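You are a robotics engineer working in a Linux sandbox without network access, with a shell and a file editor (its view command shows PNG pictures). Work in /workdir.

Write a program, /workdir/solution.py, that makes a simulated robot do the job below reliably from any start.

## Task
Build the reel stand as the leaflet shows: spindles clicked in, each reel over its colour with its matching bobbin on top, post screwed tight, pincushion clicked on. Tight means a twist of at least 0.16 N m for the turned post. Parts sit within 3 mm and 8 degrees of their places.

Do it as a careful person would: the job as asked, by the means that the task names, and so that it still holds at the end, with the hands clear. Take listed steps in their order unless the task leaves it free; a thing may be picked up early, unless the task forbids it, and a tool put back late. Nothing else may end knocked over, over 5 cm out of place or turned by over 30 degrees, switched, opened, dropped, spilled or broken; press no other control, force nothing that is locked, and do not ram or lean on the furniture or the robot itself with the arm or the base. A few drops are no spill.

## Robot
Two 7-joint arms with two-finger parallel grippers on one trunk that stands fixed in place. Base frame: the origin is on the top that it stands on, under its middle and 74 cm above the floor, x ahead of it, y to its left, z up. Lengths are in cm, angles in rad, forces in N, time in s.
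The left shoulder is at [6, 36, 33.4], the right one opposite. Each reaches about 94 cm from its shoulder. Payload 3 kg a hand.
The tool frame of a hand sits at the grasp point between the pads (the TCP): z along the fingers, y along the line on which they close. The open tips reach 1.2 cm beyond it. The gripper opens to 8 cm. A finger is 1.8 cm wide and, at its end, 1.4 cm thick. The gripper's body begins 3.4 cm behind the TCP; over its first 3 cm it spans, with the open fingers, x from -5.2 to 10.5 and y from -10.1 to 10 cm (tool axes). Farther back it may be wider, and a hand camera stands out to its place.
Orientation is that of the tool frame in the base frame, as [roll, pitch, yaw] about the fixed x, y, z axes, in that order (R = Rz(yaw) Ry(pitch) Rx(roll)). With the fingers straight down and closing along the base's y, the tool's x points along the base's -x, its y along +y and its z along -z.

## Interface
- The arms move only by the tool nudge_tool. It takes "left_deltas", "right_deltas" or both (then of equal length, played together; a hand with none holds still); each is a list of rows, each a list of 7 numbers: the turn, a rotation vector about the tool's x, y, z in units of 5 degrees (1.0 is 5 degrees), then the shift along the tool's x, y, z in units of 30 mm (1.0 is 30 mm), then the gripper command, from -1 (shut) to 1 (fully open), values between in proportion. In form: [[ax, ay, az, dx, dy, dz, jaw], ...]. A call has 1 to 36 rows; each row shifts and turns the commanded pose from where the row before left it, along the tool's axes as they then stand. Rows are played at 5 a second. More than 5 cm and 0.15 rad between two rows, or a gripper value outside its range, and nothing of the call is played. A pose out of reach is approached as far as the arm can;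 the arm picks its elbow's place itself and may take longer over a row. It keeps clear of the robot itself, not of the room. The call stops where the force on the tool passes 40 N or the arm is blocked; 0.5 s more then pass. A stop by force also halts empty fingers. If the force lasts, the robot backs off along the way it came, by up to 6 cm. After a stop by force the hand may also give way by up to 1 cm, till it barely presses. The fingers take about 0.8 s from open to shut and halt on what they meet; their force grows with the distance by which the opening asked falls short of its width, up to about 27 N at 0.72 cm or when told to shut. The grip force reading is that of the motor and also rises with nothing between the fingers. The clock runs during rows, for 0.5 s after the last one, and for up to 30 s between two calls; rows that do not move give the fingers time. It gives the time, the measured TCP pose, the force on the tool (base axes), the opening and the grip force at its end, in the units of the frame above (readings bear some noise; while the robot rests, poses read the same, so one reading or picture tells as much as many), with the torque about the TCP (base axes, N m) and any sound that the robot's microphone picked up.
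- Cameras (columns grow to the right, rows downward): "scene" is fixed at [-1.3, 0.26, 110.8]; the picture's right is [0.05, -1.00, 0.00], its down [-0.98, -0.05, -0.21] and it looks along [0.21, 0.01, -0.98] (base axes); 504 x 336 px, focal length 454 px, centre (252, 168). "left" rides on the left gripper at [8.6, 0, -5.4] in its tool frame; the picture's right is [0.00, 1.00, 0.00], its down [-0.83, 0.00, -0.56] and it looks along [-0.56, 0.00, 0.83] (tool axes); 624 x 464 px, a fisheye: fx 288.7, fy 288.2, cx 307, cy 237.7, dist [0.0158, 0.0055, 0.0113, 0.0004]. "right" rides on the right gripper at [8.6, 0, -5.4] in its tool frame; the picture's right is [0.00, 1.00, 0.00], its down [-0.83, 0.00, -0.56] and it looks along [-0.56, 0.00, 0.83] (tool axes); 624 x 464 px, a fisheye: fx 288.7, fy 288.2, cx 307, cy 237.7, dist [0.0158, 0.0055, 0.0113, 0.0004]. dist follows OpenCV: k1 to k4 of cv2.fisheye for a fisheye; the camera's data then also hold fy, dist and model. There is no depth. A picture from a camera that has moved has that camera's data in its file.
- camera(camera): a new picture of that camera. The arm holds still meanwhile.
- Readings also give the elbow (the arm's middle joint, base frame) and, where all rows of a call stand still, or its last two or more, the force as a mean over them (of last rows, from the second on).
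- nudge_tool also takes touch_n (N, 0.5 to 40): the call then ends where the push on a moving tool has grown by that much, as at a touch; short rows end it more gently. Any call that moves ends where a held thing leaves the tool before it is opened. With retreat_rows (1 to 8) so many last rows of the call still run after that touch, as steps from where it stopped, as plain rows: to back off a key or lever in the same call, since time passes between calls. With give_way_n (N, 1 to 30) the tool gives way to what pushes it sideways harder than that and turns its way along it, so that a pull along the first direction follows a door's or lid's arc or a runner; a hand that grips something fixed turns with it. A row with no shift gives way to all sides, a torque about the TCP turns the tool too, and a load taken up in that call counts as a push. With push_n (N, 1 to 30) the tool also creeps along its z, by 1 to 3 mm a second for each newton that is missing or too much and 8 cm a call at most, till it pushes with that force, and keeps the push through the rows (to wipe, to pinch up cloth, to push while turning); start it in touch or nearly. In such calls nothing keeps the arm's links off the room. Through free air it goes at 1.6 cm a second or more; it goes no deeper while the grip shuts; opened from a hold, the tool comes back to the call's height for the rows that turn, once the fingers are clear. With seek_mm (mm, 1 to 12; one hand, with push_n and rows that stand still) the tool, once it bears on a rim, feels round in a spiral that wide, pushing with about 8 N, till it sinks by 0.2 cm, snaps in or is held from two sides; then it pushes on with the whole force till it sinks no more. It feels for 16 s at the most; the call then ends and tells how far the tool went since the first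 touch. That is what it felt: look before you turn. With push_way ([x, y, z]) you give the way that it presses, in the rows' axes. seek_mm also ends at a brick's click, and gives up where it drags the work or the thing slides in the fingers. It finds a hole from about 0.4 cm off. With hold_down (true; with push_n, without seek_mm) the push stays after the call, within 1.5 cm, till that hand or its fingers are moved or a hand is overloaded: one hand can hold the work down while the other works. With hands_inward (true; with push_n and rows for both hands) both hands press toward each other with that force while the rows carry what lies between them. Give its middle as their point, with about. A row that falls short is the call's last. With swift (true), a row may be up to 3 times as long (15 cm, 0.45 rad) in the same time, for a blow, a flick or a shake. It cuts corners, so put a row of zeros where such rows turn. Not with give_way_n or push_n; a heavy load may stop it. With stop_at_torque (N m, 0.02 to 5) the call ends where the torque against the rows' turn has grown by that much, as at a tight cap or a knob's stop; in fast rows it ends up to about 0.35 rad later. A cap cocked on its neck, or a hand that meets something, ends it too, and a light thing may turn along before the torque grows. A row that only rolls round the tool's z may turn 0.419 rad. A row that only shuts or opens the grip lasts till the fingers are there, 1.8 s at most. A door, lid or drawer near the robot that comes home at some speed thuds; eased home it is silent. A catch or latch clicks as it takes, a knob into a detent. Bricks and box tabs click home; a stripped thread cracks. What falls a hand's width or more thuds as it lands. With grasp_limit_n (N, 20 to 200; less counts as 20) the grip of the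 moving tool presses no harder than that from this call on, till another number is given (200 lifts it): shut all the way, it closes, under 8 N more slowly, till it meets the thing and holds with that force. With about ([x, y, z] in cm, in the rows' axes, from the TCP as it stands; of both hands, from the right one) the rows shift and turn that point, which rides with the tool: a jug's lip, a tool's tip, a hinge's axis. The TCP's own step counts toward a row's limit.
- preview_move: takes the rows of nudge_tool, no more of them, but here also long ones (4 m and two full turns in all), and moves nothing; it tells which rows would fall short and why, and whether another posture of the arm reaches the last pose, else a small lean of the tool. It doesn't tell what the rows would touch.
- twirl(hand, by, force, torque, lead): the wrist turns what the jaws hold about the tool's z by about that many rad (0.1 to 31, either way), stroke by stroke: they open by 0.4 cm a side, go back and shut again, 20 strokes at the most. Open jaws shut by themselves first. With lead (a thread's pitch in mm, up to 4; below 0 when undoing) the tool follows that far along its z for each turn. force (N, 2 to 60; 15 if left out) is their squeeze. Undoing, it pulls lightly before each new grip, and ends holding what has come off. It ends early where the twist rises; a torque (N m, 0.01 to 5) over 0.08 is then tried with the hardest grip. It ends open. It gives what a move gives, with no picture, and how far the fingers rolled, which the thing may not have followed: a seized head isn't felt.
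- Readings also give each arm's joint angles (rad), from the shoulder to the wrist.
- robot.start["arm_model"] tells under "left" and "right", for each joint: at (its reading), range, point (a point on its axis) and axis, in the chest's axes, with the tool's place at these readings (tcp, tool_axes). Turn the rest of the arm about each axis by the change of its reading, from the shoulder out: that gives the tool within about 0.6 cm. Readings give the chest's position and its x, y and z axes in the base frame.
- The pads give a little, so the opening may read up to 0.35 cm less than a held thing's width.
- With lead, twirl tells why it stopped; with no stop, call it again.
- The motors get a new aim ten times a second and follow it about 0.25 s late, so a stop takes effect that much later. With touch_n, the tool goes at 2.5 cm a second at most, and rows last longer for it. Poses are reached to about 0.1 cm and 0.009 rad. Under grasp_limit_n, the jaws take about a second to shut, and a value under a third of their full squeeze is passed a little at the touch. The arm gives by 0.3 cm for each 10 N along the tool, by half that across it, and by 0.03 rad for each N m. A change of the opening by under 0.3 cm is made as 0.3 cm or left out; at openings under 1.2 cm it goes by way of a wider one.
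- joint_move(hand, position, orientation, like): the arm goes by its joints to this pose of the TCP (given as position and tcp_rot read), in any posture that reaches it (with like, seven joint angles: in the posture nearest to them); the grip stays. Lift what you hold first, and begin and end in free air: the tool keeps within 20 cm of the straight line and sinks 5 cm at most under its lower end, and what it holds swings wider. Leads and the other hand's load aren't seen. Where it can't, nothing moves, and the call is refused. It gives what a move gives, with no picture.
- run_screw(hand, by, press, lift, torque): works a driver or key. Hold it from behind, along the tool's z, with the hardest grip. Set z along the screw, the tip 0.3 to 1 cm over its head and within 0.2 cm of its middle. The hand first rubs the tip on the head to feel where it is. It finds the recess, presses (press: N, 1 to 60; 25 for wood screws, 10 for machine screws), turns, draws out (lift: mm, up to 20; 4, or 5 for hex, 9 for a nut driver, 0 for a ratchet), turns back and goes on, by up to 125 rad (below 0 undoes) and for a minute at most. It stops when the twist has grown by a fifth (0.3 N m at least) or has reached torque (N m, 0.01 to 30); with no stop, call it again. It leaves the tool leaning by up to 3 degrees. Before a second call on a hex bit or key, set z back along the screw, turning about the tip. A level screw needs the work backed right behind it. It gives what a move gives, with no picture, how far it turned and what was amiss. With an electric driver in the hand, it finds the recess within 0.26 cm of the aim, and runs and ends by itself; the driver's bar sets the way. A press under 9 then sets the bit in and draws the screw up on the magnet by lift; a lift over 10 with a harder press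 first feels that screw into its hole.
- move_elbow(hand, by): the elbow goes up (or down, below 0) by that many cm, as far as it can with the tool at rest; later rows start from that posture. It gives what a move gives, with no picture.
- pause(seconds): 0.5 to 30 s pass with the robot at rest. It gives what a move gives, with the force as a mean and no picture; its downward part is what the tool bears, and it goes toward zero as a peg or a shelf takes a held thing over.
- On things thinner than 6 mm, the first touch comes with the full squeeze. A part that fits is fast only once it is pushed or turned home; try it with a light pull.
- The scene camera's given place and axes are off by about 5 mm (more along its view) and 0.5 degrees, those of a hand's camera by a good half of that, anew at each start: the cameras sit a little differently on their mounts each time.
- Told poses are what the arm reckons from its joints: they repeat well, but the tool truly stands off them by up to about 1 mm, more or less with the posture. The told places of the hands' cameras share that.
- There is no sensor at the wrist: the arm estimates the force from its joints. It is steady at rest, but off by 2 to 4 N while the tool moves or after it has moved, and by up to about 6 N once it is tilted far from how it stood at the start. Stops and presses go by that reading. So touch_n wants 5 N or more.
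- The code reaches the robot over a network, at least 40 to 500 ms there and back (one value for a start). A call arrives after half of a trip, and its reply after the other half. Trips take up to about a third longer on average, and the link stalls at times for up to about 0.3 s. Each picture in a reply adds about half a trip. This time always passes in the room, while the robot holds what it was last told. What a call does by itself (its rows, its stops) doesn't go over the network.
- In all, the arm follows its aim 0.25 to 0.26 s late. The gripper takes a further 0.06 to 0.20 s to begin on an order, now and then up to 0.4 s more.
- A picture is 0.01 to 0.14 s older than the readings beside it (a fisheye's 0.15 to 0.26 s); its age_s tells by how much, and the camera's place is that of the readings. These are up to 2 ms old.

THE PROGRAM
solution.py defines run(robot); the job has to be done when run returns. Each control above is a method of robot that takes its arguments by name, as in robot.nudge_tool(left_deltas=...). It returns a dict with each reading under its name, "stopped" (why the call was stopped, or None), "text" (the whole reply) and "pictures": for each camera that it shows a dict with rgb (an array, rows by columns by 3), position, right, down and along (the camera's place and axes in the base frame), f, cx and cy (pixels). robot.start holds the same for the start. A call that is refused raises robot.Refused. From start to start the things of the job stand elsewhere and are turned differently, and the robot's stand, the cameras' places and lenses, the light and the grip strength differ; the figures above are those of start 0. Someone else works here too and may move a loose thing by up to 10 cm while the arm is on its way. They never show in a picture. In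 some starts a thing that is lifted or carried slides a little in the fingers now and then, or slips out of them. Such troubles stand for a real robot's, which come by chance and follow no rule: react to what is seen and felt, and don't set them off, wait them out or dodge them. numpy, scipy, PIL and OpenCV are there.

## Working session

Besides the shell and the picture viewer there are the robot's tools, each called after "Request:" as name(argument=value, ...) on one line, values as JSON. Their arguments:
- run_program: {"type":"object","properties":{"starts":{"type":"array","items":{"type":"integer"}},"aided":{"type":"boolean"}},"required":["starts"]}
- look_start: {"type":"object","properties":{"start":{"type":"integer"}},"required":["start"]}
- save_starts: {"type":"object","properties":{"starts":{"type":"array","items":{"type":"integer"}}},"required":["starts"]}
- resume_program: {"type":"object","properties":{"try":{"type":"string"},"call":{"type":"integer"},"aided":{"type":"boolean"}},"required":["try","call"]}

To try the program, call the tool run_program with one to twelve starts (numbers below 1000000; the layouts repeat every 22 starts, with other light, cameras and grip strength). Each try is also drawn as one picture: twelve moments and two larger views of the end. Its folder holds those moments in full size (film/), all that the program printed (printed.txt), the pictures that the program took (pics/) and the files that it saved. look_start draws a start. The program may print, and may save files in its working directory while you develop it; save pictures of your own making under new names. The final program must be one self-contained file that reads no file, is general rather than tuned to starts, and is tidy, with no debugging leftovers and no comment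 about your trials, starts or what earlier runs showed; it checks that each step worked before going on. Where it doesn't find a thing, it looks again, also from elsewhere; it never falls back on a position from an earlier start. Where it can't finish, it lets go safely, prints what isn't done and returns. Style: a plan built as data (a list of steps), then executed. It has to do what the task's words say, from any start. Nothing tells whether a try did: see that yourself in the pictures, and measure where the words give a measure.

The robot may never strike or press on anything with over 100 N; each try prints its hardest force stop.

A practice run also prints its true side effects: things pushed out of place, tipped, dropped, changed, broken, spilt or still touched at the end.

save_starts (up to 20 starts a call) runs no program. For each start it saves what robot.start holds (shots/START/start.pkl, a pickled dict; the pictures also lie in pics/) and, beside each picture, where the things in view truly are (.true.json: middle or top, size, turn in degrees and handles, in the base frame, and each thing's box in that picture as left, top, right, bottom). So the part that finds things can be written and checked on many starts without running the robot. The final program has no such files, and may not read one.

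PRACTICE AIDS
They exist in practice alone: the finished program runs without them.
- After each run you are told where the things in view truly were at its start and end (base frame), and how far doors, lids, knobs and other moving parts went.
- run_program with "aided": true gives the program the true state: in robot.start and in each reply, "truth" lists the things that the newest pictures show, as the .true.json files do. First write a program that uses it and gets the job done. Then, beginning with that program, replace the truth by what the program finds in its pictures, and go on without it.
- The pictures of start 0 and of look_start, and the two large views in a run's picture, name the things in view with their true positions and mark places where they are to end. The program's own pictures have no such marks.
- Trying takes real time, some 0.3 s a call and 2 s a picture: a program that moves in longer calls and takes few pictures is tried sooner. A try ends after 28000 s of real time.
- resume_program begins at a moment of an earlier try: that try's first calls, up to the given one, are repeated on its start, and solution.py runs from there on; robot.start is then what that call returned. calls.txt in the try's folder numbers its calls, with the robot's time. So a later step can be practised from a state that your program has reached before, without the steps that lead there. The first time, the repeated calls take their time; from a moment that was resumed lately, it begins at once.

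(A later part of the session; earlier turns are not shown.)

```bash
cd /workdir && cat dev/src/40_find.py dev/src/50_arm.py
```

```text
# ---------------------------------------------------------------- finding things

def open_to_view(view, points, others):
    """Which points neither the hand nor any of the other things hides."""
    seen = view.shows(points)
    if not seen.any():
        return seen
    centre = points.mean(axis=0)
    size = np.linalg.norm(points - centre, axis=1).max()
    line = view.eye.at - centre
    for other in others:
        nearest = centre + line * np.clip((other.middle - centre) @ line / (line @ line), 0, 1)
        if np.linalg.norm(other.middle - nearest) < size + 1.2 * other.shape.radius + other.shape.height / 2:
            seen[seen] = ~other.hides(view.eye.at, points[seen])
    return seen


def match_outlines(views, things, others, reach):
    """Pairs the things' visible edges with the pictures' edges, view by view."""
    matches = []
    for view in views:
        for thing in things:
            points, tangents = thing.shape.outline(thing.pose.inner(view.eye.at))
            points, tangents = thing.pose.outer(points), tangents @ thing.pose.axes.T
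            seen = open_to_view(view, points, [other for other in [*things, *others] if other is not thing])
            if seen.sum() >= 3:
                matches.append((view, points[seen], *view.edges(points[seen], tangents[seen], reach)))
    return matches


def edge_misses(matches, motion):
    return np.concatenate([((view.project(motion.outer(points)) - found) * normals).sum(axis=1)
                           for view, points, found, normals, _ in matches])


def edge_weights(matches):
    return np.concatenate([np.clip((match[4] - 1.0) / 7, 0, 1) for match in matches])


FLAT = (3, 3, 1e-4, 1e-4, 1e-4, 0.3)
LEVEL = (3, 3, 3, 1e-4, 1e-4, 0.3)
UPRIGHT = (3, 3, 1e-4, 1e-4, 1e-4, 1e-4)


def fit(views, things, others=(), slack=UPRIGHT, reaches=(6, 3, 2), frame=None):
    """Moves the things together till their edges lie on the pictures'; gives the share that do.

    `slack` is how far they may shift along and turn about the axes of `frame`.
    """
    frame = frame or Pose(things[0].middle)
    x = np.zeros(6)

    def motion(values):
        return frame * Pose(values[:3], turn(values[3:])) * frame.inverse()

    for reach in reaches:
        matches = match_outlines(views, things, others, reach)
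        if sum(len(match[1]) for match in matches) < 10:
            return 0.0
        undo = motion(x).inverse()
        x = least_squares(lambda values: edge_misses(matches, motion(values) * undo), x, edge_weights(matches), slack)
        change = motion(x) * undo
        for thing in things:
            thing.pose = change * thing.pose
    return float(np.mean((np.abs(edge_misses(matches, change)) < 1.0) * edge_weights(matches)))


def calibrate(views, base):
    """Works out how a camera sits on its hand, from views of the base from several sides."""
    x = np.zeros(12)

    def apply(values):
        for view in views:
            view.correct(values[:6])
        return base.pose * Pose(values[6:9], turn(values[9:])) * base.pose.inverse()

    for reach in (10, 6, 3, 2):
        placed = apply(x)
        matches = match_outlines(views, [replace(base, pose=placed * base.pose)], [], reach)
        x = least_squares(lambda values: edge_misses(matches, apply(values) * placed.inverse()), x,
                          edge_weights(matches), [1] * 3 + [0.03] * 3 + [3, 3, 0.003, 0.001, 0.001, 0.3])
    misses = edge_misses(matches, apply(x) * placed.inverse())
    return x[:6], float(np.median(np.abs(misses)))


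def seen_colour(views, points, colour, others=()):
    """How much the points are of that colour, over the views that show them."""
    total, count = np.zeros(len(points)), np.zeros(len(points))
    for view in views:
        seen = open_to_view(view, points, others)
        total += seen * view.sample(view.project(points), view.mask(colour))
        count += seen
    return total / np.maximum(count, 1), count


def best_layout(score, xs, ys, yaws, steps):
    """The standing pose that scores highest, where score(places, yaw) rates many places at once."""
    places = table_grid(steps, xs, ys)
    scores = np.array([score(places, yaw) for yaw in yaws])
    k, i = np.unravel_index(np.argmax(scores), scores.shape)
    return standing(*places[i], yaws[k]), scores[k, i]


class Chart:
    """Values on a grid over the table, to be read at any place."""

    def __init__(self, measure, step, xs=(2, 60), ys=(-46, 46), blur=0.0):
        self.step, self.corner = step, np.array([xs[0], ys[0]])
        self.values = measure(table_grid(step, xs, ys)).reshape(len(np.arange(*xs, step)), -1).astype(np.float32)
        if blur:
            self.values = cv2.GaussianBlur(self.values, (0, 0), blur / step)

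    def __call__(self, points):
        cells = np.clip(np.rint((points[..., :2] - self.corner) / self.step), 0, np.array(self.values.shape) - 1)
        return self.values[cells[..., 0].astype(int), cells[..., 1].astype(int)]


def find_base(views):
    """Finds the base by its six coloured discs."""
    charts = {colour: Chart(lambda grid: seen_colour(views, grid + socket[2] * UP, colour)[0], 0.3, blur=1.2)
              for colour, socket in SOCKETS.items()}

    def score(places, yaw):
        return np.mean([np.sqrt(charts[colour](places + turn(yaw * UP) @ socket))
                        for colour, socket in SOCKETS.items()], axis=0)

    pose, rating = best_layout(score, (8, 52), (-25, 25), np.arange(-np.pi, np.pi, 0.04), 0.4)
    base = Thing(BASE, pose)
    return base if rating > 0.5 and fit(views, [base], slack=FLAT, reaches=(8, 4, 2)) > 0.3 else None


def find_leaflet(views, others):
    """Finds the leaflet as the white board whose foot and sides border on the table."""
    white = Chart(lambda grid: seen_colour(views, grid, "white", others)[0], 0.5, xs=(20, 80), blur=0.4)
    half = LEAFLET.boxes[0][1][1]
    across = np.linspace(1 - half, half - 1, 25)
    inside = [(0.7, y, 0) for y in across]
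    outside = [(-0.7, y, 0) for y in across] + [(0.5, side * (half + gap), 0) for side in (-1, 1) for gap in (1, 2, 3)]

    def score(places, yaw):
        return sum(sign * white(places[:, None] + np.array(probes) @ turn(yaw * UP).T).mean(axis=1)
                   for sign, probes in ((1, inside), (-1, outside)))

    pose, rating = best_layout(score, (30, 70), (-25, 25), np.arange(-0.8, 0.8, 0.025), 0.5)
    leaflet = Thing(LEAFLET, pose * Pose(np.zeros(3), turn([0, -LEAFLET_LEAN, 0])))
    if rating < 0.3:
        return None
    fit(views, [leaflet], others, FLAT, (8, 4), frame=Pose(pose.at))
    return leaflet


def paint_score(views, shape, colour, feet, axes, others):
    """How well the part's colour fills, and keeps within, its outline for each place of its foot."""
    total, count = np.zeros(len(feet)), np.zeros(len(feet))
    middle = 0.5 * shape.height * axes[:, 2]
    cloud, normals = shape.cloud[::5] @ axes.T, shape.normals[::5] @ axes.T
    areas, painted = shape.areas[::5], shape.painted[::5]
    for view in views:
        seen = open_to_view(view, feet + middle, others)
        if not seen.any():
            continue
        mask, towards = view.mask(colour), unit(view.eye.at - feet[seen] - middle)
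        facing = np.maximum(towards @ normals.T, 0) * areas
        filled = view.sample(view.project(feet[seen, None] + cloud), mask)
        inside = (facing * filled * np.where(painted, 1, -0.5)).sum(axis=1) / (facing @ painted + 1e-6)
        first = unit(np.cross(towards, [0.6, 0.8, 0.0]))
        outward = circle(12)[:, :2] @ np.stack([first, np.cross(towards, first)], axis=1)
        around = feet[seen, None] + cloud[np.argmax(outward @ cloud.T, axis=2)] + 0.4 * outward
        outside = view.sample(view.project(around), mask).mean(axis=1)
        weight = np.linalg.norm(view.eye.at - feet[seen], axis=1) ** -2
        total[seen] += weight * (inside - 1.5 * outside)
        count[seen] += weight
    return total / (count + 1e-4)


def wood_score(views, shape, feet, axes, others):
    """How much a bare wooden part stands out, darker on both flanks, for each place of its foot."""
    total, count = np.zeros(len(feet)), np.zeros(len(feet))
    axis, gap = axes[:, 2], min(0.8 * shape.radius_at(5.0), 0.35)
    for view in views:
        seen = open_to_view(view, feet + 0.6 * shape.height * axis, others)
        across = unit(np.cross(axis, feet[seen] - view.eye.at))
        contrast = []
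        for height in np.linspace(0.3, 0.85, 6) * shape.height:
            centres, radius = feet[seen] + height * axis, shape.radius_at(height)
            shades = [view.sample(view.project(centres + offset * across), view.shade)
                      for offset in (-radius - gap, gap - radius, radius - gap, radius + gap)]
            wooden = view.sample(view.project(centres), view.mask("wood"))
            contrast.append(wooden * np.clip([shades[0] - shades[1], shades[3] - shades[2]], -0.1, 0.2) / 0.2)
        flanks = np.mean(contrast, axis=0)
        total[seen] += 0.7 * flanks.min(axis=0) + 0.3 * flanks.max(axis=0)
        count[seen] += 1
    return total / (count + 0.5)


def clear_of(points, things, margin):
    """Which points lie farther than the margin from all the things, seen from above."""
    clear = np.ones(len(points), bool)
    for thing in things:
        cloud = thing.pose.outer(thing.shape.cloud)[:, :2].astype(np.float32)
        corners = cv2.convexHull(cloud)[:, 0]
        outward = unit((np.roll(corners, -1, axis=0) - corners) @ [[0, -1], [1, 0]])
        near = np.flatnonzero(np.all((points[:, :2] > cloud.min(0) - margin) & (points[:, :2] < cloud.max(0) + margin), 1))
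        clear[near] &= ((points[near, None, :2] - corners) * outward).sum(-1).max(axis=1) > margin
    return clear


def rate(views, part, feet, others):
    """How well the part, turned as it is, fits the pictures with its foot at each of these places."""
    if part.colour:
        return paint_score(views, part.shape, part.colour, feet, part.pose.axes, others)
    return wood_score(views, part.shape, feet, part.pose.axes, others)


def find_part(views, part, others, around=None, within=0.0):
    """The likeliest pose of a part that stands upright on the table, and its rating."""
    feet = table_grid(0.25) if around is None else table_grid(0.2, *(around[:2, None] + [-within, within]))
    if part.colour:
        marks = feet + 0.7 * part.shape.height * UP
        feet = feet[np.max([view.sample(view.project(marks), view.mask(part.colour)) for view in views], axis=0) > 0.4]
    feet = feet[clear_of(feet, others, 0.7 * part.shape.radius)]
    if not len(feet):
        return part.pose, 0.0
    scores = rate(views, replace(part, pose=Pose(feet[0])), feet, others)
    return Pose(feet[np.argmax(scores)]), scores.max()


def find_rack(views, slots, others):
    """Finds the rack by the spindles that stand in the given slots."""
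    def measure(grid):
        return wood_score(views, SPINDLE, grid + slots[0][2] * UP, np.eye(3), others) * clear_of(grid, others, 1.5)

    chart = Chart(measure, 0.2, xs=(12, 62), ys=(-46, 0), blur=0.15)

    def score(places, yaw):
        return chart(places[:, None] + np.array(slots) @ turn(yaw * UP).T).mean(axis=1)

    pose, rating = best_layout(score, (16, 58), (-44, -4), np.arange(-np.pi / 2, np.pi / 2, 0.05), 0.2)
    return Thing(RACK, pose), rating


# ---------------------------------------------------------------- arms

def hand_pose(at, yaw=0.0, tilt=0.0):
    """Fingers down and the camera facing along yaw; a tilt above zero swings the fingers forward."""
    return Pose(np.array(at, float), turn(yaw * UP) @ turn([0, -tilt, 0]) @ np.diag([-1.0, 1.0, -1.0]))


def yaw_of(pose):
    return np.arctan2(-pose.axes[0, 1], pose.axes[1, 1])


def wrapped(angle):
    return (angle + np.pi) % (2 * np.pi) - np.pi


def spin_between(first, second):
    """The rotation vector, in the first pose's axes, that turns it into the second."""
    return Rotation.from_matrix(first.axes.T @ second.axes).as_rotvec()


def at_height(pose, height):
    return Pose(np.array([*pose.at[:2], height]), pose.axes)


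def steps_along(start, waypoints, step, swing=0.14):
    """Poses along straight lines through the waypoints."""
    poses = []
    for end in waypoints:
        spin, shift = spin_between(start, end), end.at - start.at
        count = int(np.ceil(max(np.linalg.norm(shift) / step, np.linalg.norm(spin) / swing, 1e-6)))
        poses += [Pose(start.at + shift * k / count, start.axes @ turn(spin * k / count)) for k in range(1, count + 1)]
        start = end
    return poses


class Arm:
    """One arm with its gripper and camera. Every move is reckoned from the pose last measured."""

    def __init__(self, robot, side):
        self.robot, self.side = robot, side
        self.sign = 1 if side == "left" else -1
        self.foot = np.array([*robot.start["arm_model"][side]["point"][0][:2], 0.0])
        self.home = hand_pose([40, 52 * self.sign, 42])
        self.mount = np.zeros(6)
        self.load, self.hold = None, None
        self.read(robot.start)
        self.asked = self.opening

    def read(self, reply):
        self.reply = reply
        self.pose = Pose(np.array(reply[f"{self.side}_position"], float),
                         Rotation.from_euler("xyz", reply[f"{self.side}_tcp_rot"]).as_matrix())
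        self.opening = reply[f"{self.side}_gripper_width"]
        self.force = np.array(reply[f"{self.side}_contact_force"], float)
        self.torque = np.array(reply[f"{self.side}_wrist_torque"], float)
        if self.load:
            self.load.pose = self.pose * self.hold

    def bearing(self, pose):
        return np.arctan2(*(pose.at - self.foot)[1::-1])

    def twist(self, pose):
        """How far the last joint stands from the middle of its range at that pose."""
        return wrapped(yaw_of(pose) - self.bearing(pose) + self.sign * np.pi / 4)

    def strain(self, hand):
        """A guess at how hard a pose is: 0 is easy, and over 1 is too near the robot itself or out of reach."""
        outline, wrist, other = hand.outer(HAND_OUTLINE), hand.outer([0, 0, -23]), self.foot * [1, -1, 1]

        def apart(points, foot):
            return np.linalg.norm((points - foot)[..., :2], axis=-1).min()

        shares = (abs(self.twist(hand)) / 2.75, 10.2 / min(apart(outline, self.foot), apart(outline, other)),
                  3.5 / apart(outline, 0), 19 / apart(wrist, other), 27 / apart(wrist, self.foot), apart(wrist, self.foot) / 80)
        return (max(*shares, 0.7) - 0.7) / 0.3

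    def sweep(self, start, end):
        """Waypoints from one pose to another that turn the wrist the way its range allows."""
        swing = self.twist(end) - self.twist(start) + wrapped(self.bearing(end) - self.bearing(start))
        rest = spin_between(start.moved(0, swing * UP), end)
        return [Pose(start.at + share * (end.at - start.at), turn(share * swing * UP) @ start.axes @ turn(share * rest))
                for share in np.linspace(0, 1, int(abs(swing)) + 2)[1:]]

    def rows(self, poses):
        jaw = float(np.clip(self.asked / 4 - 1, -1, 1))
        return [[*map(float, np.degrees(spin_between(last, pose)) / 5), *map(float, last.inner(pose.at) / 3), jaw]
                for last, pose in zip([self.pose] + poses, poses)]

    def reaches(self, waypoints):
        rows = self.rows(steps_along(self.pose, waypoints, 20.0, 1.0))
        return "fall short" not in self.robot.preview_move(**{f"{self.side}_deltas": rows})["text"]

    def move(self, *waypoints, step=4.0, swing=0.14, rest=0, **options):
        """Goes through the waypoints and stays for `rest` rows; tells whether nothing stopped it."""
        poses = steps_along(self.pose, waypoints, step, swing) + [waypoints[-1]] * rest
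        rows = self.rows(poses)
        for first in range(0, len(rows), 36):
            self.read(self.robot.nudge_tool(**{f"{self.side}_deltas": rows[first:first + 36]}, **options))
            trace(self, poses[min(first + 35, len(poses) - 1)], options)
            if self.reply["stopped"]:
                return False
        return True

    def travel(self, *waypoints, **options):
        """A move through free air, which has to arrive."""
        if not self.move(*waypoints, **options) or np.linalg.norm(self.pose.at - waypoints[-1].at) > 1.5:
            raise Trouble(f"the {self.side} arm did not get where it was sent")

    def jaws(self, opening, **options):
        self.asked = opening
        self.move(self.pose, **options)

    def grip(self, part):
        """Shuts the fingers on the part, which centres it between them."""
        self.jaws(0.0)
        hold = self.pose.inverse() * part.pose
        self.load, self.hold, part.on = part, Pose(hold.at * [1, 0, 1], hold.axes), None
        self.check_grip()

    def check_grip(self):
        shape = self.load.shape
        if self.opening < shape.radius_at(min(shape.grip, shape.height - 0.5)):
            part, self.load = self.load, None
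            raise Trouble(f"the {part.name} is not in the fingers")

    def look(self):
        """A picture taken once the arm has come to rest."""
        self.read(self.robot.pause(seconds=0.5))
        view = View(self.robot.camera(camera=self.side)["pictures"][self.side], self.pose, self.opening)
        view.correct(self.mount)
        return view
```

```bash
cd /workdir && cat dev/src/60_bench.py dev/src/70_job.py; cat dev/trace.py dev/build.sh dev/exp.sh
```

```text
# ---------------------------------------------------------------- the table and what is on it

SKYLINE = 14.5


def clearance(hand, opening, cloud):
    """How near the hand comes to any point of the cloud."""
    points = hand.inner(cloud[np.linalg.norm(cloud - hand.outer([0, 0, -12]), axis=1) < 22])
    gaps = [np.maximum(np.maximum(low - points, points - high), 0) for low, high in HAND_BOXES + finger_boxes(opening)]
    return float(np.sqrt(min((gap ** 2).sum(axis=1).min(initial=100.0) for gap in gaps)))


def headroom(hand, opening):
    """How far the hand's lowest corner is above the table."""
    return hand.outer(corners(HAND_BOXES + finger_boxes(opening)))[:, 2].min()


class Bench:
    """Knows where the things are, keeps that up to date, and moves the arms among them."""

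    def __init__(self, robot):
        self.arms = [Arm(robot, "left"), Arm(robot, "right")]
        self.base = self.leaflet = self.rack = None
        self.parts = []

    def things(self, *without):
        return [thing for thing in [self.base, self.leaflet, self.rack, *self.parts] if thing and thing not in without]

    def cloud(self, *without):
        return np.vstack([thing.pose.outer(thing.shape.cloud) for thing in self.things(*without)] + [np.zeros((0, 3))])

    def group(self, carrier):
        """The base or the rack with the parts that sit on it."""
        return [carrier] + [part for part in self.parts if part.on is carrier]

    def route(self, arm, goal, beyond=()):
        """Waypoints up, across and down to the goal that are clear of all things and within reach."""
        hanging = arm.pose.at[2] - arm.load.pose.outer(arm.load.shape.cloud)[:, 2].min() if arm.load else 1.2
        cloud = self.cloud(arm.load)
        for rise, via in itertools.product((0, 7), ([], [(30, 0)], [(38, 24 * arm.sign)])):
            height = SKYLINE + hanging + rise
            start, end = (at_height(pose, max(height, pose.at[2])) for pose in (arm.pose, goal))
            stops = [start] + [Pose(np.array([x, y, pose.at[2]]), pose.axes) for x, y in via for pose in (start, end)]
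            path = [start] + [pose for pair in zip(stops, stops[1:] + [end]) for pose in arm.sweep(*pair)]
            if (min(clearance(pose, arm.asked, cloud) for pose in steps_along(start, path[1:], 4.0, 0.4)) > 1.0
                    and arm.reaches(path + [goal, *beyond])):
                return path + [goal]
        return None

    def park(self, arm):
        if np.linalg.norm(arm.pose.at - arm.home.at) > 3:
            arm.travel(*(self.route(arm, arm.home) or [at_height(arm.pose, 38), arm.home]))

    def go(self, arm, goal, beyond=()):
        """Takes the hand to the goal, with the other arm out of the way; tells whether there is a way."""
        for other in self.arms:
            if other is not arm:
                self.park(other)
        path = self.route(arm, goal, beyond)
        if path:
            arm.travel(*path)
        return bool(path)

    def set_up(self):
        """Looks over the table with both hands, calibrates their cameras and finds every thing."""
        for arm in self.arms:
            arm.travel(at_height(arm.pose, 38), arm.home)
        survey = []
        for arm in self.arms:
            views = [arm.look() for y in (27, 8) if self.go(arm, hand_pose([26, y * arm.sign, 26], 0, -0.25))]
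            survey += views
            self.base = find_base(views)
            self.leaflet = find_leaflet(views, [self.base])
            middle = self.base.pose.outer(SOCKETS["yellow"] * np.array([1, 0, 0]))
            near = [arm.look() for yaw, z in ((0.9, 17), (0, 15), (-0.9, 17), (-1.8, 17), (-2.7, 20))
                    if self.go(arm, hand_pose(middle + z * UP, yaw * arm.sign))]
            arm.mount, miss = calibrate(views + near, self.base)
            note('mount', arm.mount, miss, len(near))
        self.base = find_base(survey)
        self.leaflet = find_leaflet(survey, [self.base])
        for shape, colours in ((CUSHION, ["red"]), (REEL, SOCKETS), (BOBBIN, SOCKETS), (POST, [""])):
            for colour in colours:
                part = Thing(shape, Pose(np.zeros(3)), colour)
                part.pose, rating = find_part(survey, part, self.things())
                fit(survey, [part], self.things(), reaches=(4, 2))
                self.parts.append(part)
                note(part.name, part.pose.at, rating)
        self.rack, rating = find_rack(survey, RACK_SLOTS, self.things())
        spindles = [Thing(SPINDLE, self.rack.pose * Pose(np.array(slot)), on=self.rack) for slot in RACK_SLOTS]
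        fit(survey, [self.rack] + spindles, self.things(), FLAT, (3, 2))
        self.parts += spindles

    def refit(self, carrier, view):
        """Corrects the place of the base or the rack from a close view; tells whether it is there."""
        group = self.group(carrier)
        copies = [replace(thing) for thing in group]
        quality = fit([view], copies, self.things(*group), LEVEL if carrier is self.base else FLAT, (6, 3, 2))
        note('refit', carrier.name, (copies[0].pose.at - carrier.pose.at).round(2), round(quality, 2))
        if quality > 0.5:
            for thing, copy in zip(group, copies):
                thing.pose = copy.pose
        return quality > 0.5

    def confirm(self, part, view):
        """Corrects a loose part's place from a close view; tells whether it is there."""
        if part.on:
            return self.refit(part.on, view)
        pose, rating = find_part([view], part, self.things(part), part.pose.at, 2.0)
        copy = replace(part, pose=pose)
        quality = fit([view], [copy], self.things(part), reaches=(8, 4, 2))
        note('confirm', part.name, (copy.pose.at - part.pose.at).round(2), round(rating, 2), round(quality, 2))
        if rating > 0.3 and quality > 0.45:
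            part.pose = copy.pose
        return rating > 0.3 and quality > 0.45

    def free_spots(self, part):
        """Places on the table with room round them where both a hand and the part fit, best first."""
        spots = table_grid(2.0, (14, 46), (-34, 35))
        room = cKDTree(self.cloud(part)[:, :2]).query(spots[:, :2])[0]
        inner = np.min([np.linalg.norm(spots - arm.foot, axis=1) for arm in self.arms], axis=0)
        merit = np.minimum(room, 7.0) - 0.06 * np.linalg.norm(spots - part.pose.at * [1, 1, 0], axis=1)
        good = (room > part.shape.radius + 2.0) & (inner > 21) & (np.linalg.norm(spots, axis=1) > 20)
        return spots[good][np.argsort(-merit[good])]


# ---------------------------------------------------------------- the job

@dataclass(frozen=True, eq=False)
class Step:
    """One part to be put on: where its foot ends on the base, and from how far above that it is engaged."""
    label: str
    shape: Lathe
    colour: str
    seat: np.ndarray
    entry: float
    fastening: str


UPPER_ROW, LOWER_ROW = ("green", "yellow", "red"), ("pink", "purple", "blue")
REEL_SEAT, SPINDLE_TIP = COLLAR_TOP - TENON, SPINDLE.height - TENON
PLAN = [
    *(Step(f"spindle in the {colour} socket", SPINDLE, "", SOCKETS[colour] - TENON * UP, TENON, "click")
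      for colour in LOWER_ROW + UPPER_ROW),
    *(Step(f"{colour} {shape.name} on its spindle", shape, colour, SOCKETS[colour] + rise * UP, SPINDLE_TIP - rise, "rest")
      for row in (UPPER_ROW, LOWER_ROW) for shape, rise in ((REEL, REEL_SEAT), (BOBBIN, REEL_SEAT + REEL.height))
      for colour in row),
    Step("post screwed onto the stud", POST, "", np.array(STUD), 1.4, "screw"),
    Step("pincushion clicked onto the post", CUSHION, "red", STUD + SHOULDER * UP, 1.0, "click"),
]

# Ways to take a standing part, plainest first: the hand's lean, and how far the part stands ahead of
# and beside the TCP. The leaning ones reach parts that stand close to an arm's foot.
TAKES = [(0, 0, 0), (0.3, 0, 0), (0.45, 0.3, 0), (0.55, 0.6, 0), (-0.4, 0, 0), (-0.7, 0, 0),
         (0.55, 0.6, 2.2), (0.55, 0.6, -2.2)]


def open_for(shape):
    return 2 * shape.radius_at(min(shape.grip, shape.height - 0.5)) + 1.7


class Builder:
    def __init__(self, robot):
        self.bench = Bench(robot)

    def options(self, arms, pose, hold, opening, cloud):
        """Hand poses that have the part at that pose, with any turn about its axis; roomy and easy ones first."""
        found = []
        for spin in np.arange(0, 2 * np.pi, np.pi / 24):
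            hand = pose * Pose(np.zeros(3), turn(spin * UP)) * hold.inverse()
            strains = [(arm.strain(hand), arm) for arm in arms]
            if headroom(hand, opening) > 0.1 and min(strain for strain, _ in strains) < 1.05:
                room = min(clearance(hand.moved(lift * UP), opening, cloud) for lift in (0, 2))
                found += [(min(room, 1.2) - 0.6 * strain - 0.05 * abs(arm.twist(hand)), arm, hand)
                          for strain, arm in strains if strain < 1.05 and room > 0.3]
        return [option[1:] for option in sorted(found, key=lambda option: -option[0])]

    def hover_over(self, part):
        """Brings an open hand over the part; gives the arm and the pose in which it is to grip."""
        shape, cloud = part.shape, self.bench.cloud(part)
        arms = sorted(self.bench.arms, key=lambda arm: arm.sign * part.pose.at[1])
        for lean, ahead, beside in TAKES:
            height = max(shape.grip - (0.7 if lean and shape is REEL else 0), 1.35 + 0.6 * abs(lean))
            hold = hand_pose([-ahead, -beside, height], 0, lean).inverse()
            opening = min(open_for(shape) + 2 * abs(beside), 8.0)
            for arm in arms:
                for _, hand in self.options([arm], part.pose, hold, opening, cloud)[:5]:
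                    arm.asked = opening
                    if self.bench.go(arm, at_height(hand, part.top + 2.6), [hand]):
                        note('take', part.name, arm.side, (lean, ahead, beside), round(yaw_of(hand), 2), 'room', round(clearance(hand, opening, cloud), 2), 'strain', round(arm.strain(hand), 2))
                        return arm, hand
        raise Trouble(f"no hand can get at the {part.name}")

    def pick_up(self, part):
        arm, hand = self.hover_over(part)
        expected = part.pose.at
        if not self.bench.confirm(part, arm.look()):
            raise Trouble(f"the {part.name} is not where it was")
        hand = hand.moved(part.pose.at - expected)
        if clearance(hand, arm.asked, self.bench.cloud(part)) < 0.15:
            raise Trouble(f"there is no room for the fingers at the {part.name}")
        arm.travel(at_height(hand, arm.pose.at[2] - 0.6), step=1.0)
        if not arm.move(hand, step=0.6, touch_n=8):
            raise Trouble(f"the hand met something on its way to the {part.name}")
        arm.grip(part)
        arm.travel(arm.pose.moved(2.5 * UP), step=0.8)
        arm.check_grip()
        return arm

    def carry(self, arm, pose, above):
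        """Brings the held part to that height above the pose; gives the hand's pose at the end of the way down."""
        opening = open_for(arm.load.shape) - 0.6
        mates = [part for part in self.bench.parts if np.linalg.norm((part.pose.at - pose.at)[:2]) < 1]
        cloud = self.bench.cloud(arm.load, *mates)
        for _, hand in self.options([arm], pose, arm.hold, opening, cloud)[:8]:
            if self.bench.go(arm, hand.moved(above * UP), [hand]):
                arm.check_grip()
                note('carry', round(yaw_of(hand), 2), 'room', round(clearance(hand, opening, cloud), 2), 'strain', round(arm.strain(hand), 2))
                return hand
        return None

    def let_go(self, arm):
        part, arm.load = arm.load, None
        arm.jaws(min(arm.opening + 1.2, 8.0))
        arm.travel(at_height(arm.pose, max(part.top + 3.0, arm.pose.at[2] + 3.0)), step=1.2)

    def set_down(self, arm):
        """Stands the held part on a free spot of the table."""
        part = arm.load
        for spot in self.bench.free_spots(part)[:30:3]:
            hand = self.carry(arm, Pose(spot), 1.5)
            if hand:
                arm.travel(hand.moved(0.6 * UP), step=0.5)
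                arm.move(hand, step=0.15, touch_n=6)
                self.let_go(arm)
                part.pose = Pose(spot)
                return
        raise Trouble(f"there is no free spot for the {part.name}")

    def line_up(self, arm, step):
        """Holds the part just above its place; gives the hand's pose at which it is seated."""
        bench = self.bench
        if not self.carry(arm, bench.base.pose * Pose(step.seat), step.entry + 1.5):
            raise Trouble("the hand has no way to that place")
        view = arm.look()
        if not bench.refit(bench.base, view):
            raise Trouble("the base is not where it was")
        held = replace(arm.load)
        quality = fit([view], [held], [], (0.3, 0.3, 0.3, 0.03, 0.03, 1e-4), (6, 3, 2), frame=arm.pose)
        note('held', arm.hold.at, (arm.pose.inverse() * held.pose).at - arm.hold.at, (arm.pose.inverse() * held.pose).axis, round(quality, 2))
        return arm.pose.moved(bench.base.pose.outer(step.seat) - arm.load.pose.at)

    def engage(self, arm, step, seated, short):
        """Lowers the part over or into its mate till it is `short` above its seat."""
        arm.travel(seated.moved((step.entry + 0.9) * UP), seated.moved((step.entry + 0.3) * UP), step=0.5)
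        arm.move(seated.moved((step.entry - 0.5) * UP), step=0.15, touch_n=7)
        if arm.reply["stopped"] is None:
            arm.move(seated.moved(short * UP), step=0.4, touch_n=7)
        note('engaged at', (arm.pose.at - seated.at).round(2))
        if (arm.pose.at - seated.at)[2] > short + 0.4:
            raise Trouble(f"the {arm.load.name} did not slip into place")

    def rest(self, arm, step, seated):
        self.engage(arm, step, seated, 0.1)

    def click(self, arm, step, seated):
        """Presses the part home, a little harder each time, till it snaps in."""
        self.engage(arm, step, seated, 0.4)
        for _ in range(14):
            arm.move(arm.pose.moved(-0.12 * UP))
            if "snap" in str(arm.reply.get("heard")):
                note('snap at', (arm.pose.at - seated.at).round(2))
                return
        raise Trouble(f"the {arm.load.name} did not click")

    def screw(self, arm, step, seated):
        """Turns the post in strokes that keep clear of the spindles, till it is tight."""
        self.engage(arm, step, seated, 0.45)
        post, arm.load = arm.load, None
        post.pose = self.bench.base.pose * Pose(step.seat)
        at, cloud, width = arm.pose.at * [0, 0, 1] + seated.at * [1, 1, 0], self.bench.cloud(post), arm.opening + 1.2

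        def limit(way):
            yaw = yaw_of(arm.pose)
            while abs(yaw - yaw_of(arm.pose)) < 0.9:
                hand = hand_pose(at, yaw + 0.05 * way)
                if clearance(hand, width, cloud) < 0.8 or arm.strain(hand) > 0.9:
                    break
                yaw += 0.05 * way
            return hand_pose(at, yaw)

        first, last, stops = limit(1), limit(-1), 0
        note('stroke', yaw_of(first), yaw_of(last))
        for _ in range(int(45 / np.linalg.norm(spin_between(first, last)))):
            arm.jaws(width)
            arm.travel(first)
            arm.jaws(0.0)
            arm.move(last, swing=0.055, stop_at_torque=0.3 + 0.05 * stops)
            stops = stops + 1 if "torque" in str(arm.reply["stopped"]) else 0
            if stops == 2:
                arm.load, arm.hold = post, arm.pose.inverse() * post.pose
                return
        raise Trouble("the post did not get tight")

    def do(self, step):
        bench = self.bench
        part = next(part for part in bench.parts
                    if part.shape is step.shape and part.colour == step.colour and part.on is not bench.base)
        arm = self.pick_up(part)
        if arm.hold.axis[2] > -0.98:
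            self.set_down(arm)
            arm = self.pick_up(part)
        getattr(self, step.fastening)(arm, step, self.line_up(arm, step))
        self.let_go(arm)
        part.pose, part.on = bench.base.pose * Pose(step.seat), bench.base
        view = arm.look()
        bench.refit(bench.base, view)
        seen = replace(part)
        quality = fit([view], [seen], bench.things(part), (0.1, 0.1, 3, 1e-4, 1e-4, 1e-4), (6, 3, 2))
        note('DONE', step.label, (seen.pose.at - part.pose.at).round(2), round(quality, 2))


def run(robot):
    builder = Builder(robot)
    builder.bench.set_up()
    for step in PLAN:
        try:
            builder.do(step)
        except Trouble as trouble:
            print(step.label, trouble)
            note('TROUBLE', step.label, trouble)
            [arm.look() for arm in builder.bench.arms]
            return
    for arm in builder.bench.arms:
        builder.bench.park(arm)
np.set_printoptions(precision=3,suppress=True,linewidth=220)
LOG=[]
def note(*a):
    if not LOG: LOG.append(open('log.txt','w'))
    print(*a,file=LOG[0],flush=True)
def trace(arm, aim, options=None):
    r=arm.reply
    extra=[l for l in r['text'].split('\n') if not l.startswith(('left','right','chest','t:','head pan','stops so'))]
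    note(f"   [{r['t']}] {arm.side[0]} {arm.pose.at} err {(arm.pose.at-aim.at).round(2)} f {arm.force} tz {arm.torque[2]} w {arm.opening} {options or ''} {(r['stopped'] or '')[:90]} {' | '.join(e for e in extra if not e.startswith('stopped'))[:200]}")
#!/bin/sh
# dev build (with traces) -> solution.py
cd /workdir; (cat dev/src/[1-9]*.py; echo; echo; cat dev/trace.py) > solution.py; python3 -c "import ast;ast.parse(open('solution.py').read())"
#!/bin/sh
cd /workdir; cat dev/src/[1-9]*.py dev/trace.py - > solution.py
```

```bash
cd /workdir && ls runs/022_start0 runs/022_start0/pics | head -30; grep -v '^   \[' runs/022_start0/log.txt | cut -c1-200 | tail -130
```

```text
runs/022_start0:
calls.txt
film
film.png
log.txt
pics
printed.txt
solution.py

runs/022_start0/pics:
000_left.json
000_left.png
000_right.json
000_right.png
000_scene.json
000_scene.png
007_left.json
007_left.png
012_left.json
012_left.png
017_left.json
017_left.png
021_left.json
021_left.png
026_left.json
026_left.png
030_left.json
030_left.png
035_left.json
035_left.png
refit rack [-0.01 -0.01 -0.  ] 0.93
carry -1.73 room 3.29 strain 0.0
refit base [-0.01  0.03 -0.  ] 0.92
held [-0.024 -0.     8.56 ] [ 0.037 -0.026  0.015] [-0.     0.001 -1.   ] 0.9
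engaged at [0.   0.02 0.47]
snap at [ 0.07 -0.08 -0.  ]
refit base [ 0.02 -0.04  0.01] 0.9
DONE spindle in the yellow socket [-0.   -0.02 -0.07] 0.85
take spindle left (0, 0, 0) -1.79 room 2.68 strain 0.82
refit rack [ 0.01 -0.   -0.  ] 0.9
carry -1.6 room 3.3 strain 0.0
refit base [-0.01  0.05 -0.01] 0.93
held [0.008 0.    8.59 ] [ 0.021 -0.005  0.031] [-0.007  0.001 -1.   ] 0.92
engaged at [-0.    0.03  0.43]
snap at [ 0.03 -0.02  0.  ]
refit base [-0.03  0.01  0.01] 0.92
DONE spindle in the red socket [-0.   -0.   -0.03] 0.82
take green reel right (0.3, 0, 0) 3.01 room 1.66 strain 0.8
confirm green reel [-0.02 -0.03  0.  ] 0.83 0.95
carry 1.83 room 1.32 strain 0.5
take green reel right (0, 0, 0) 2.09 room 3.21 strain 0.72
confirm green reel [ 0.06 -0.04  0.  ] 0.76 0.95
carry 1.68 room 1.72 strain 0.0
refit base [0.1  0.04 0.01] 0.88
held [-0.006  0.     4.15 ] [-0.059 -0.004 -0.031] [ 0.005 -0.009 -1.   ] 0.91
engaged at [ 0.   -0.01  0.06]
refit base [-0.05 -0.02  0.01] 0.89
DONE green reel on its spindle [0.   0.05 0.  ] 0.96
take yellow reel right (0, 0, 0) 2.09 room 1.9 strain 0.67
confirm yellow reel [-0.02  0.02 -0.  ] 0.75 0.94
carry 1.81 room 1.75 strain 0.0
refit base [ 0.02 -0.01 -0.04] 0.89
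held [-0.02  0.    4.16] [ 0.022 -0.029  0.022] [ 0.005  0.001 -1.   ] 0.94
engaged at [-0.   -0.04  0.09]
refit base [-0.01 -0.    0.01] 0.81
DONE yellow reel on its spindle [ 0.01 -0.02  0.02] 0.94
take red reel right (0, 0, 0) 1.83 room 1.51 strain 0.33
confirm red reel [-0.02  0.03 -0.  ] 0.79 0.86
carry 1.81 room 2.37 strain 0.0
refit base [ 0.01  0.02 -0.02] 0.85
held [0.079 0.    4.25 ] [ 0.005 -0.052 -0.034] [ 0.003  0.003 -1.   ] 0.96
engaged at [0.   0.01 0.1 ]
refit base [ 0.01 -0.01  0.02] 0.79
DONE red reel on its spindle [ 0.06 -0.01  0.02] 0.96
take green bobbin left (0, 0, 0) -1.96 room 1.6 strain 0.13
confirm green bobbin [-0.04 -0.03  0.  ] 0.76 0.92
carry -1.86 room 2.68 strain 0.0
refit base [-0.06 -0.03  0.05] 0.8
held [0.084 0.    1.44 ] [-0.173 -0.005  0.065] [-0.001 -0.004 -1.   ] 0.96
engaged at [-0.05 -0.03  0.06]
refit base [ 0.01  0.03 -0.01] 0.81
DONE green bobbin on its spindle [-0.03 -0.06 -0.09] 0.74
take yellow bobbin left (0, 0, 0) -2.09 room 2.33 strain 0.83
confirm yellow bobbin [-0.01 -0.07  0.  ] 0.95 0.95
carry -1.73 room 2.61 strain 0.0
refit base [ 0.   -0.03 -0.01] 0.83
held [ 0.031 -0.     1.43 ] [-0.058  0.019  0.06 ] [ 0.001  0.005 -1.   ] 0.86
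engaged at [0.05 0.01 0.09]
refit base [-0.01  0.   -0.01] 0.79
DONE yellow bobbin on its spindle [ 0.03 -0.02 -0.07] 0.83
take red bobbin left (0.55, 0.6, 0) -2.75 room 0.95 strain 0.9
confirm red bobbin [ 0.11 -0.04  0.  ] 0.81 0.64
carry 2.61 room 0.81 strain 0.57
take red bobbin left (0, 0, 0) -1.7 room 2.06 strain 0.1
confirm red bobbin [-0.12  0.01 -0.  ] 0.95 0.91
carry -1.6 room 2.61 strain 0.0
refit base [ 0.    0.02 -0.  ] 0.86
held [-0.002  0.     1.39 ] [-0.164  0.029  0.124] [ 0.015  0.001 -1.   ] 1.0
engaged at [ 0.04 -0.    0.08]
refit base [-0.02 -0.02  0.01] 0.81
DONE red bobbin on its spindle [ 0.04  0.   -0.05] 0.81
take pink reel right (0, 0, 0) 2.09 room 1.27 strain 0.36
confirm pink reel [ 0.    0.01 -0.  ] 0.66 0.91
carry 3.11 room 0.53 strain 0.05
refit base [ 0.06  0.   -0.01] 0.8
held [-0.005  0.     4.15 ] [ 0.039 -0.    -0.011] [ 0.002 -0.    -1.   ] 0.96
engaged at [0.   0.02 0.02]
refit base [ 0.01  0.01 -0.01] 0.72
DONE pink reel on its spindle [0.05 0.03 0.03] 0.89
take purple reel right (0, 0, 0) 0.79 room 1.59 strain 0.13
confirm purple reel [ 0.02  0.05 -0.  ] 0.69 0.86
carry 2.72 room 0.49 strain 0.0
refit base [-0.   -0.    0.02] 0.8
held [0.011 0.    4.17 ] [ 0.098 -0.027 -0.024] [ 0.008  0.004 -1.   ] 0.95
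engaged at [ 0.02 -0.01  0.08]
refit base [ 0.03  0.01 -0.04] 0.73
DONE purple reel on its spindle [ 0.04 -0.    0.01] 0.93
take blue reel right (0.3, 0, 0) 2.36 room 3.49 strain 0.18
confirm blue reel [-0.03  0.05 -0.  ] 0.77 0.91
carry 2.23 room 1.64 strain 0.01
take blue reel right (0, 0, 0) 2.09 room 3.1 strain 0.65
confirm blue reel [0.02 0.01 0.  ] 0.7 0.87
carry 2.33 room 0.57 strain 0.0
refit base [-0.01 -0.   -0.02] 0.81
held [-0.059  0.     4.23 ] [ 0.022 -0.07  -0.031] [ 0.006  0.006 -1.   ] 0.96
engaged at [-0.03 -0.01  0.1 ]
refit base [ 0.01 -0.01  0.03] 0.75
DONE blue reel on its spindle [0.01 0.02 0.01] 0.96
take pink bobbin left (0, 0, 0) -0.39 room 1.54 strain 0.09
confirm pink bobbin [-0.1  -0.05 -0.  ] 0.76 0.97
carry -2.65 room 1.3 strain 0.0
refit base [-0.01 -0.01  0.  ] 0.76
held [0.006 0.    1.36 ] [-0.156  0.038  0.117] [ 0.004 -0.001 -1.   ] 0.98
engaged at [ 0.01 -0.02  0.03]
refit base [-0.01 -0.02  0.  ] 0.74
DONE pink bobbin on its spindle [-0.03 -0.   -0.07] 0.92
take purple bobbin left (0, 0, 0) -2.75 room 1.29 strain 0.58
confirm purple bobbin [-0.02 -0.05  0.  ] 0.86 0.91
carry 2.98 room 1.35 strain 0.01
refit base [-0.02  0.01 -0.03] 0.76
held [0.012 0.    1.37 ] [-0.145  0.06   0.125] [ 0.009 -0.006 -1.   ] 0.97
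engaged at [-0.01 -0.    0.14]
refit base [-0.   -0.01  0.01] 0.75
DONE purple bobbin on its spindle [-0.01 -0.04 -0.04] 0.62
take blue bobbin left (0, 0, 0) -1.96 room 2.68 strain 0.46
confirm blue bobbin [-0.02 -0.03  0.  ] 0.94 0.95
carry -1.34 room 1.32 strain 0.24
refit base [0.01 0.03 0.01] 0.86
held [-0.04 -0.    1.44] [-0.107  0.024  0.035] [ 0.005 -0.003 -1.   ] 0.94
engaged at [-0.01  0.03  0.11]
refit base [-0.02  0.02 -0.01] 0.85
DONE blue bobbin on its spindle [-0.03  0.02 -0.01] 0.78
take post right (0, 0, 0) 1.83 room 5.74 strain 0.55
confirm post [-0.04 -0.   -0.  ] 0.67 0.75
carry 1.67 room 1.41 strain 0.64
refit base [ 0.05 -0.01  0.04] 0.9
held [-0.015 -0.     4.61 ] [-0.039 -0.032  0.02 ] [-0.009 -0.    -1.   ] 0.94
engaged at [ 0.   -0.07  0.43]
stroke 1.7685603200048905 1.5185603200048903
TROUBLE post screwed onto the stud the post did not get tight
```

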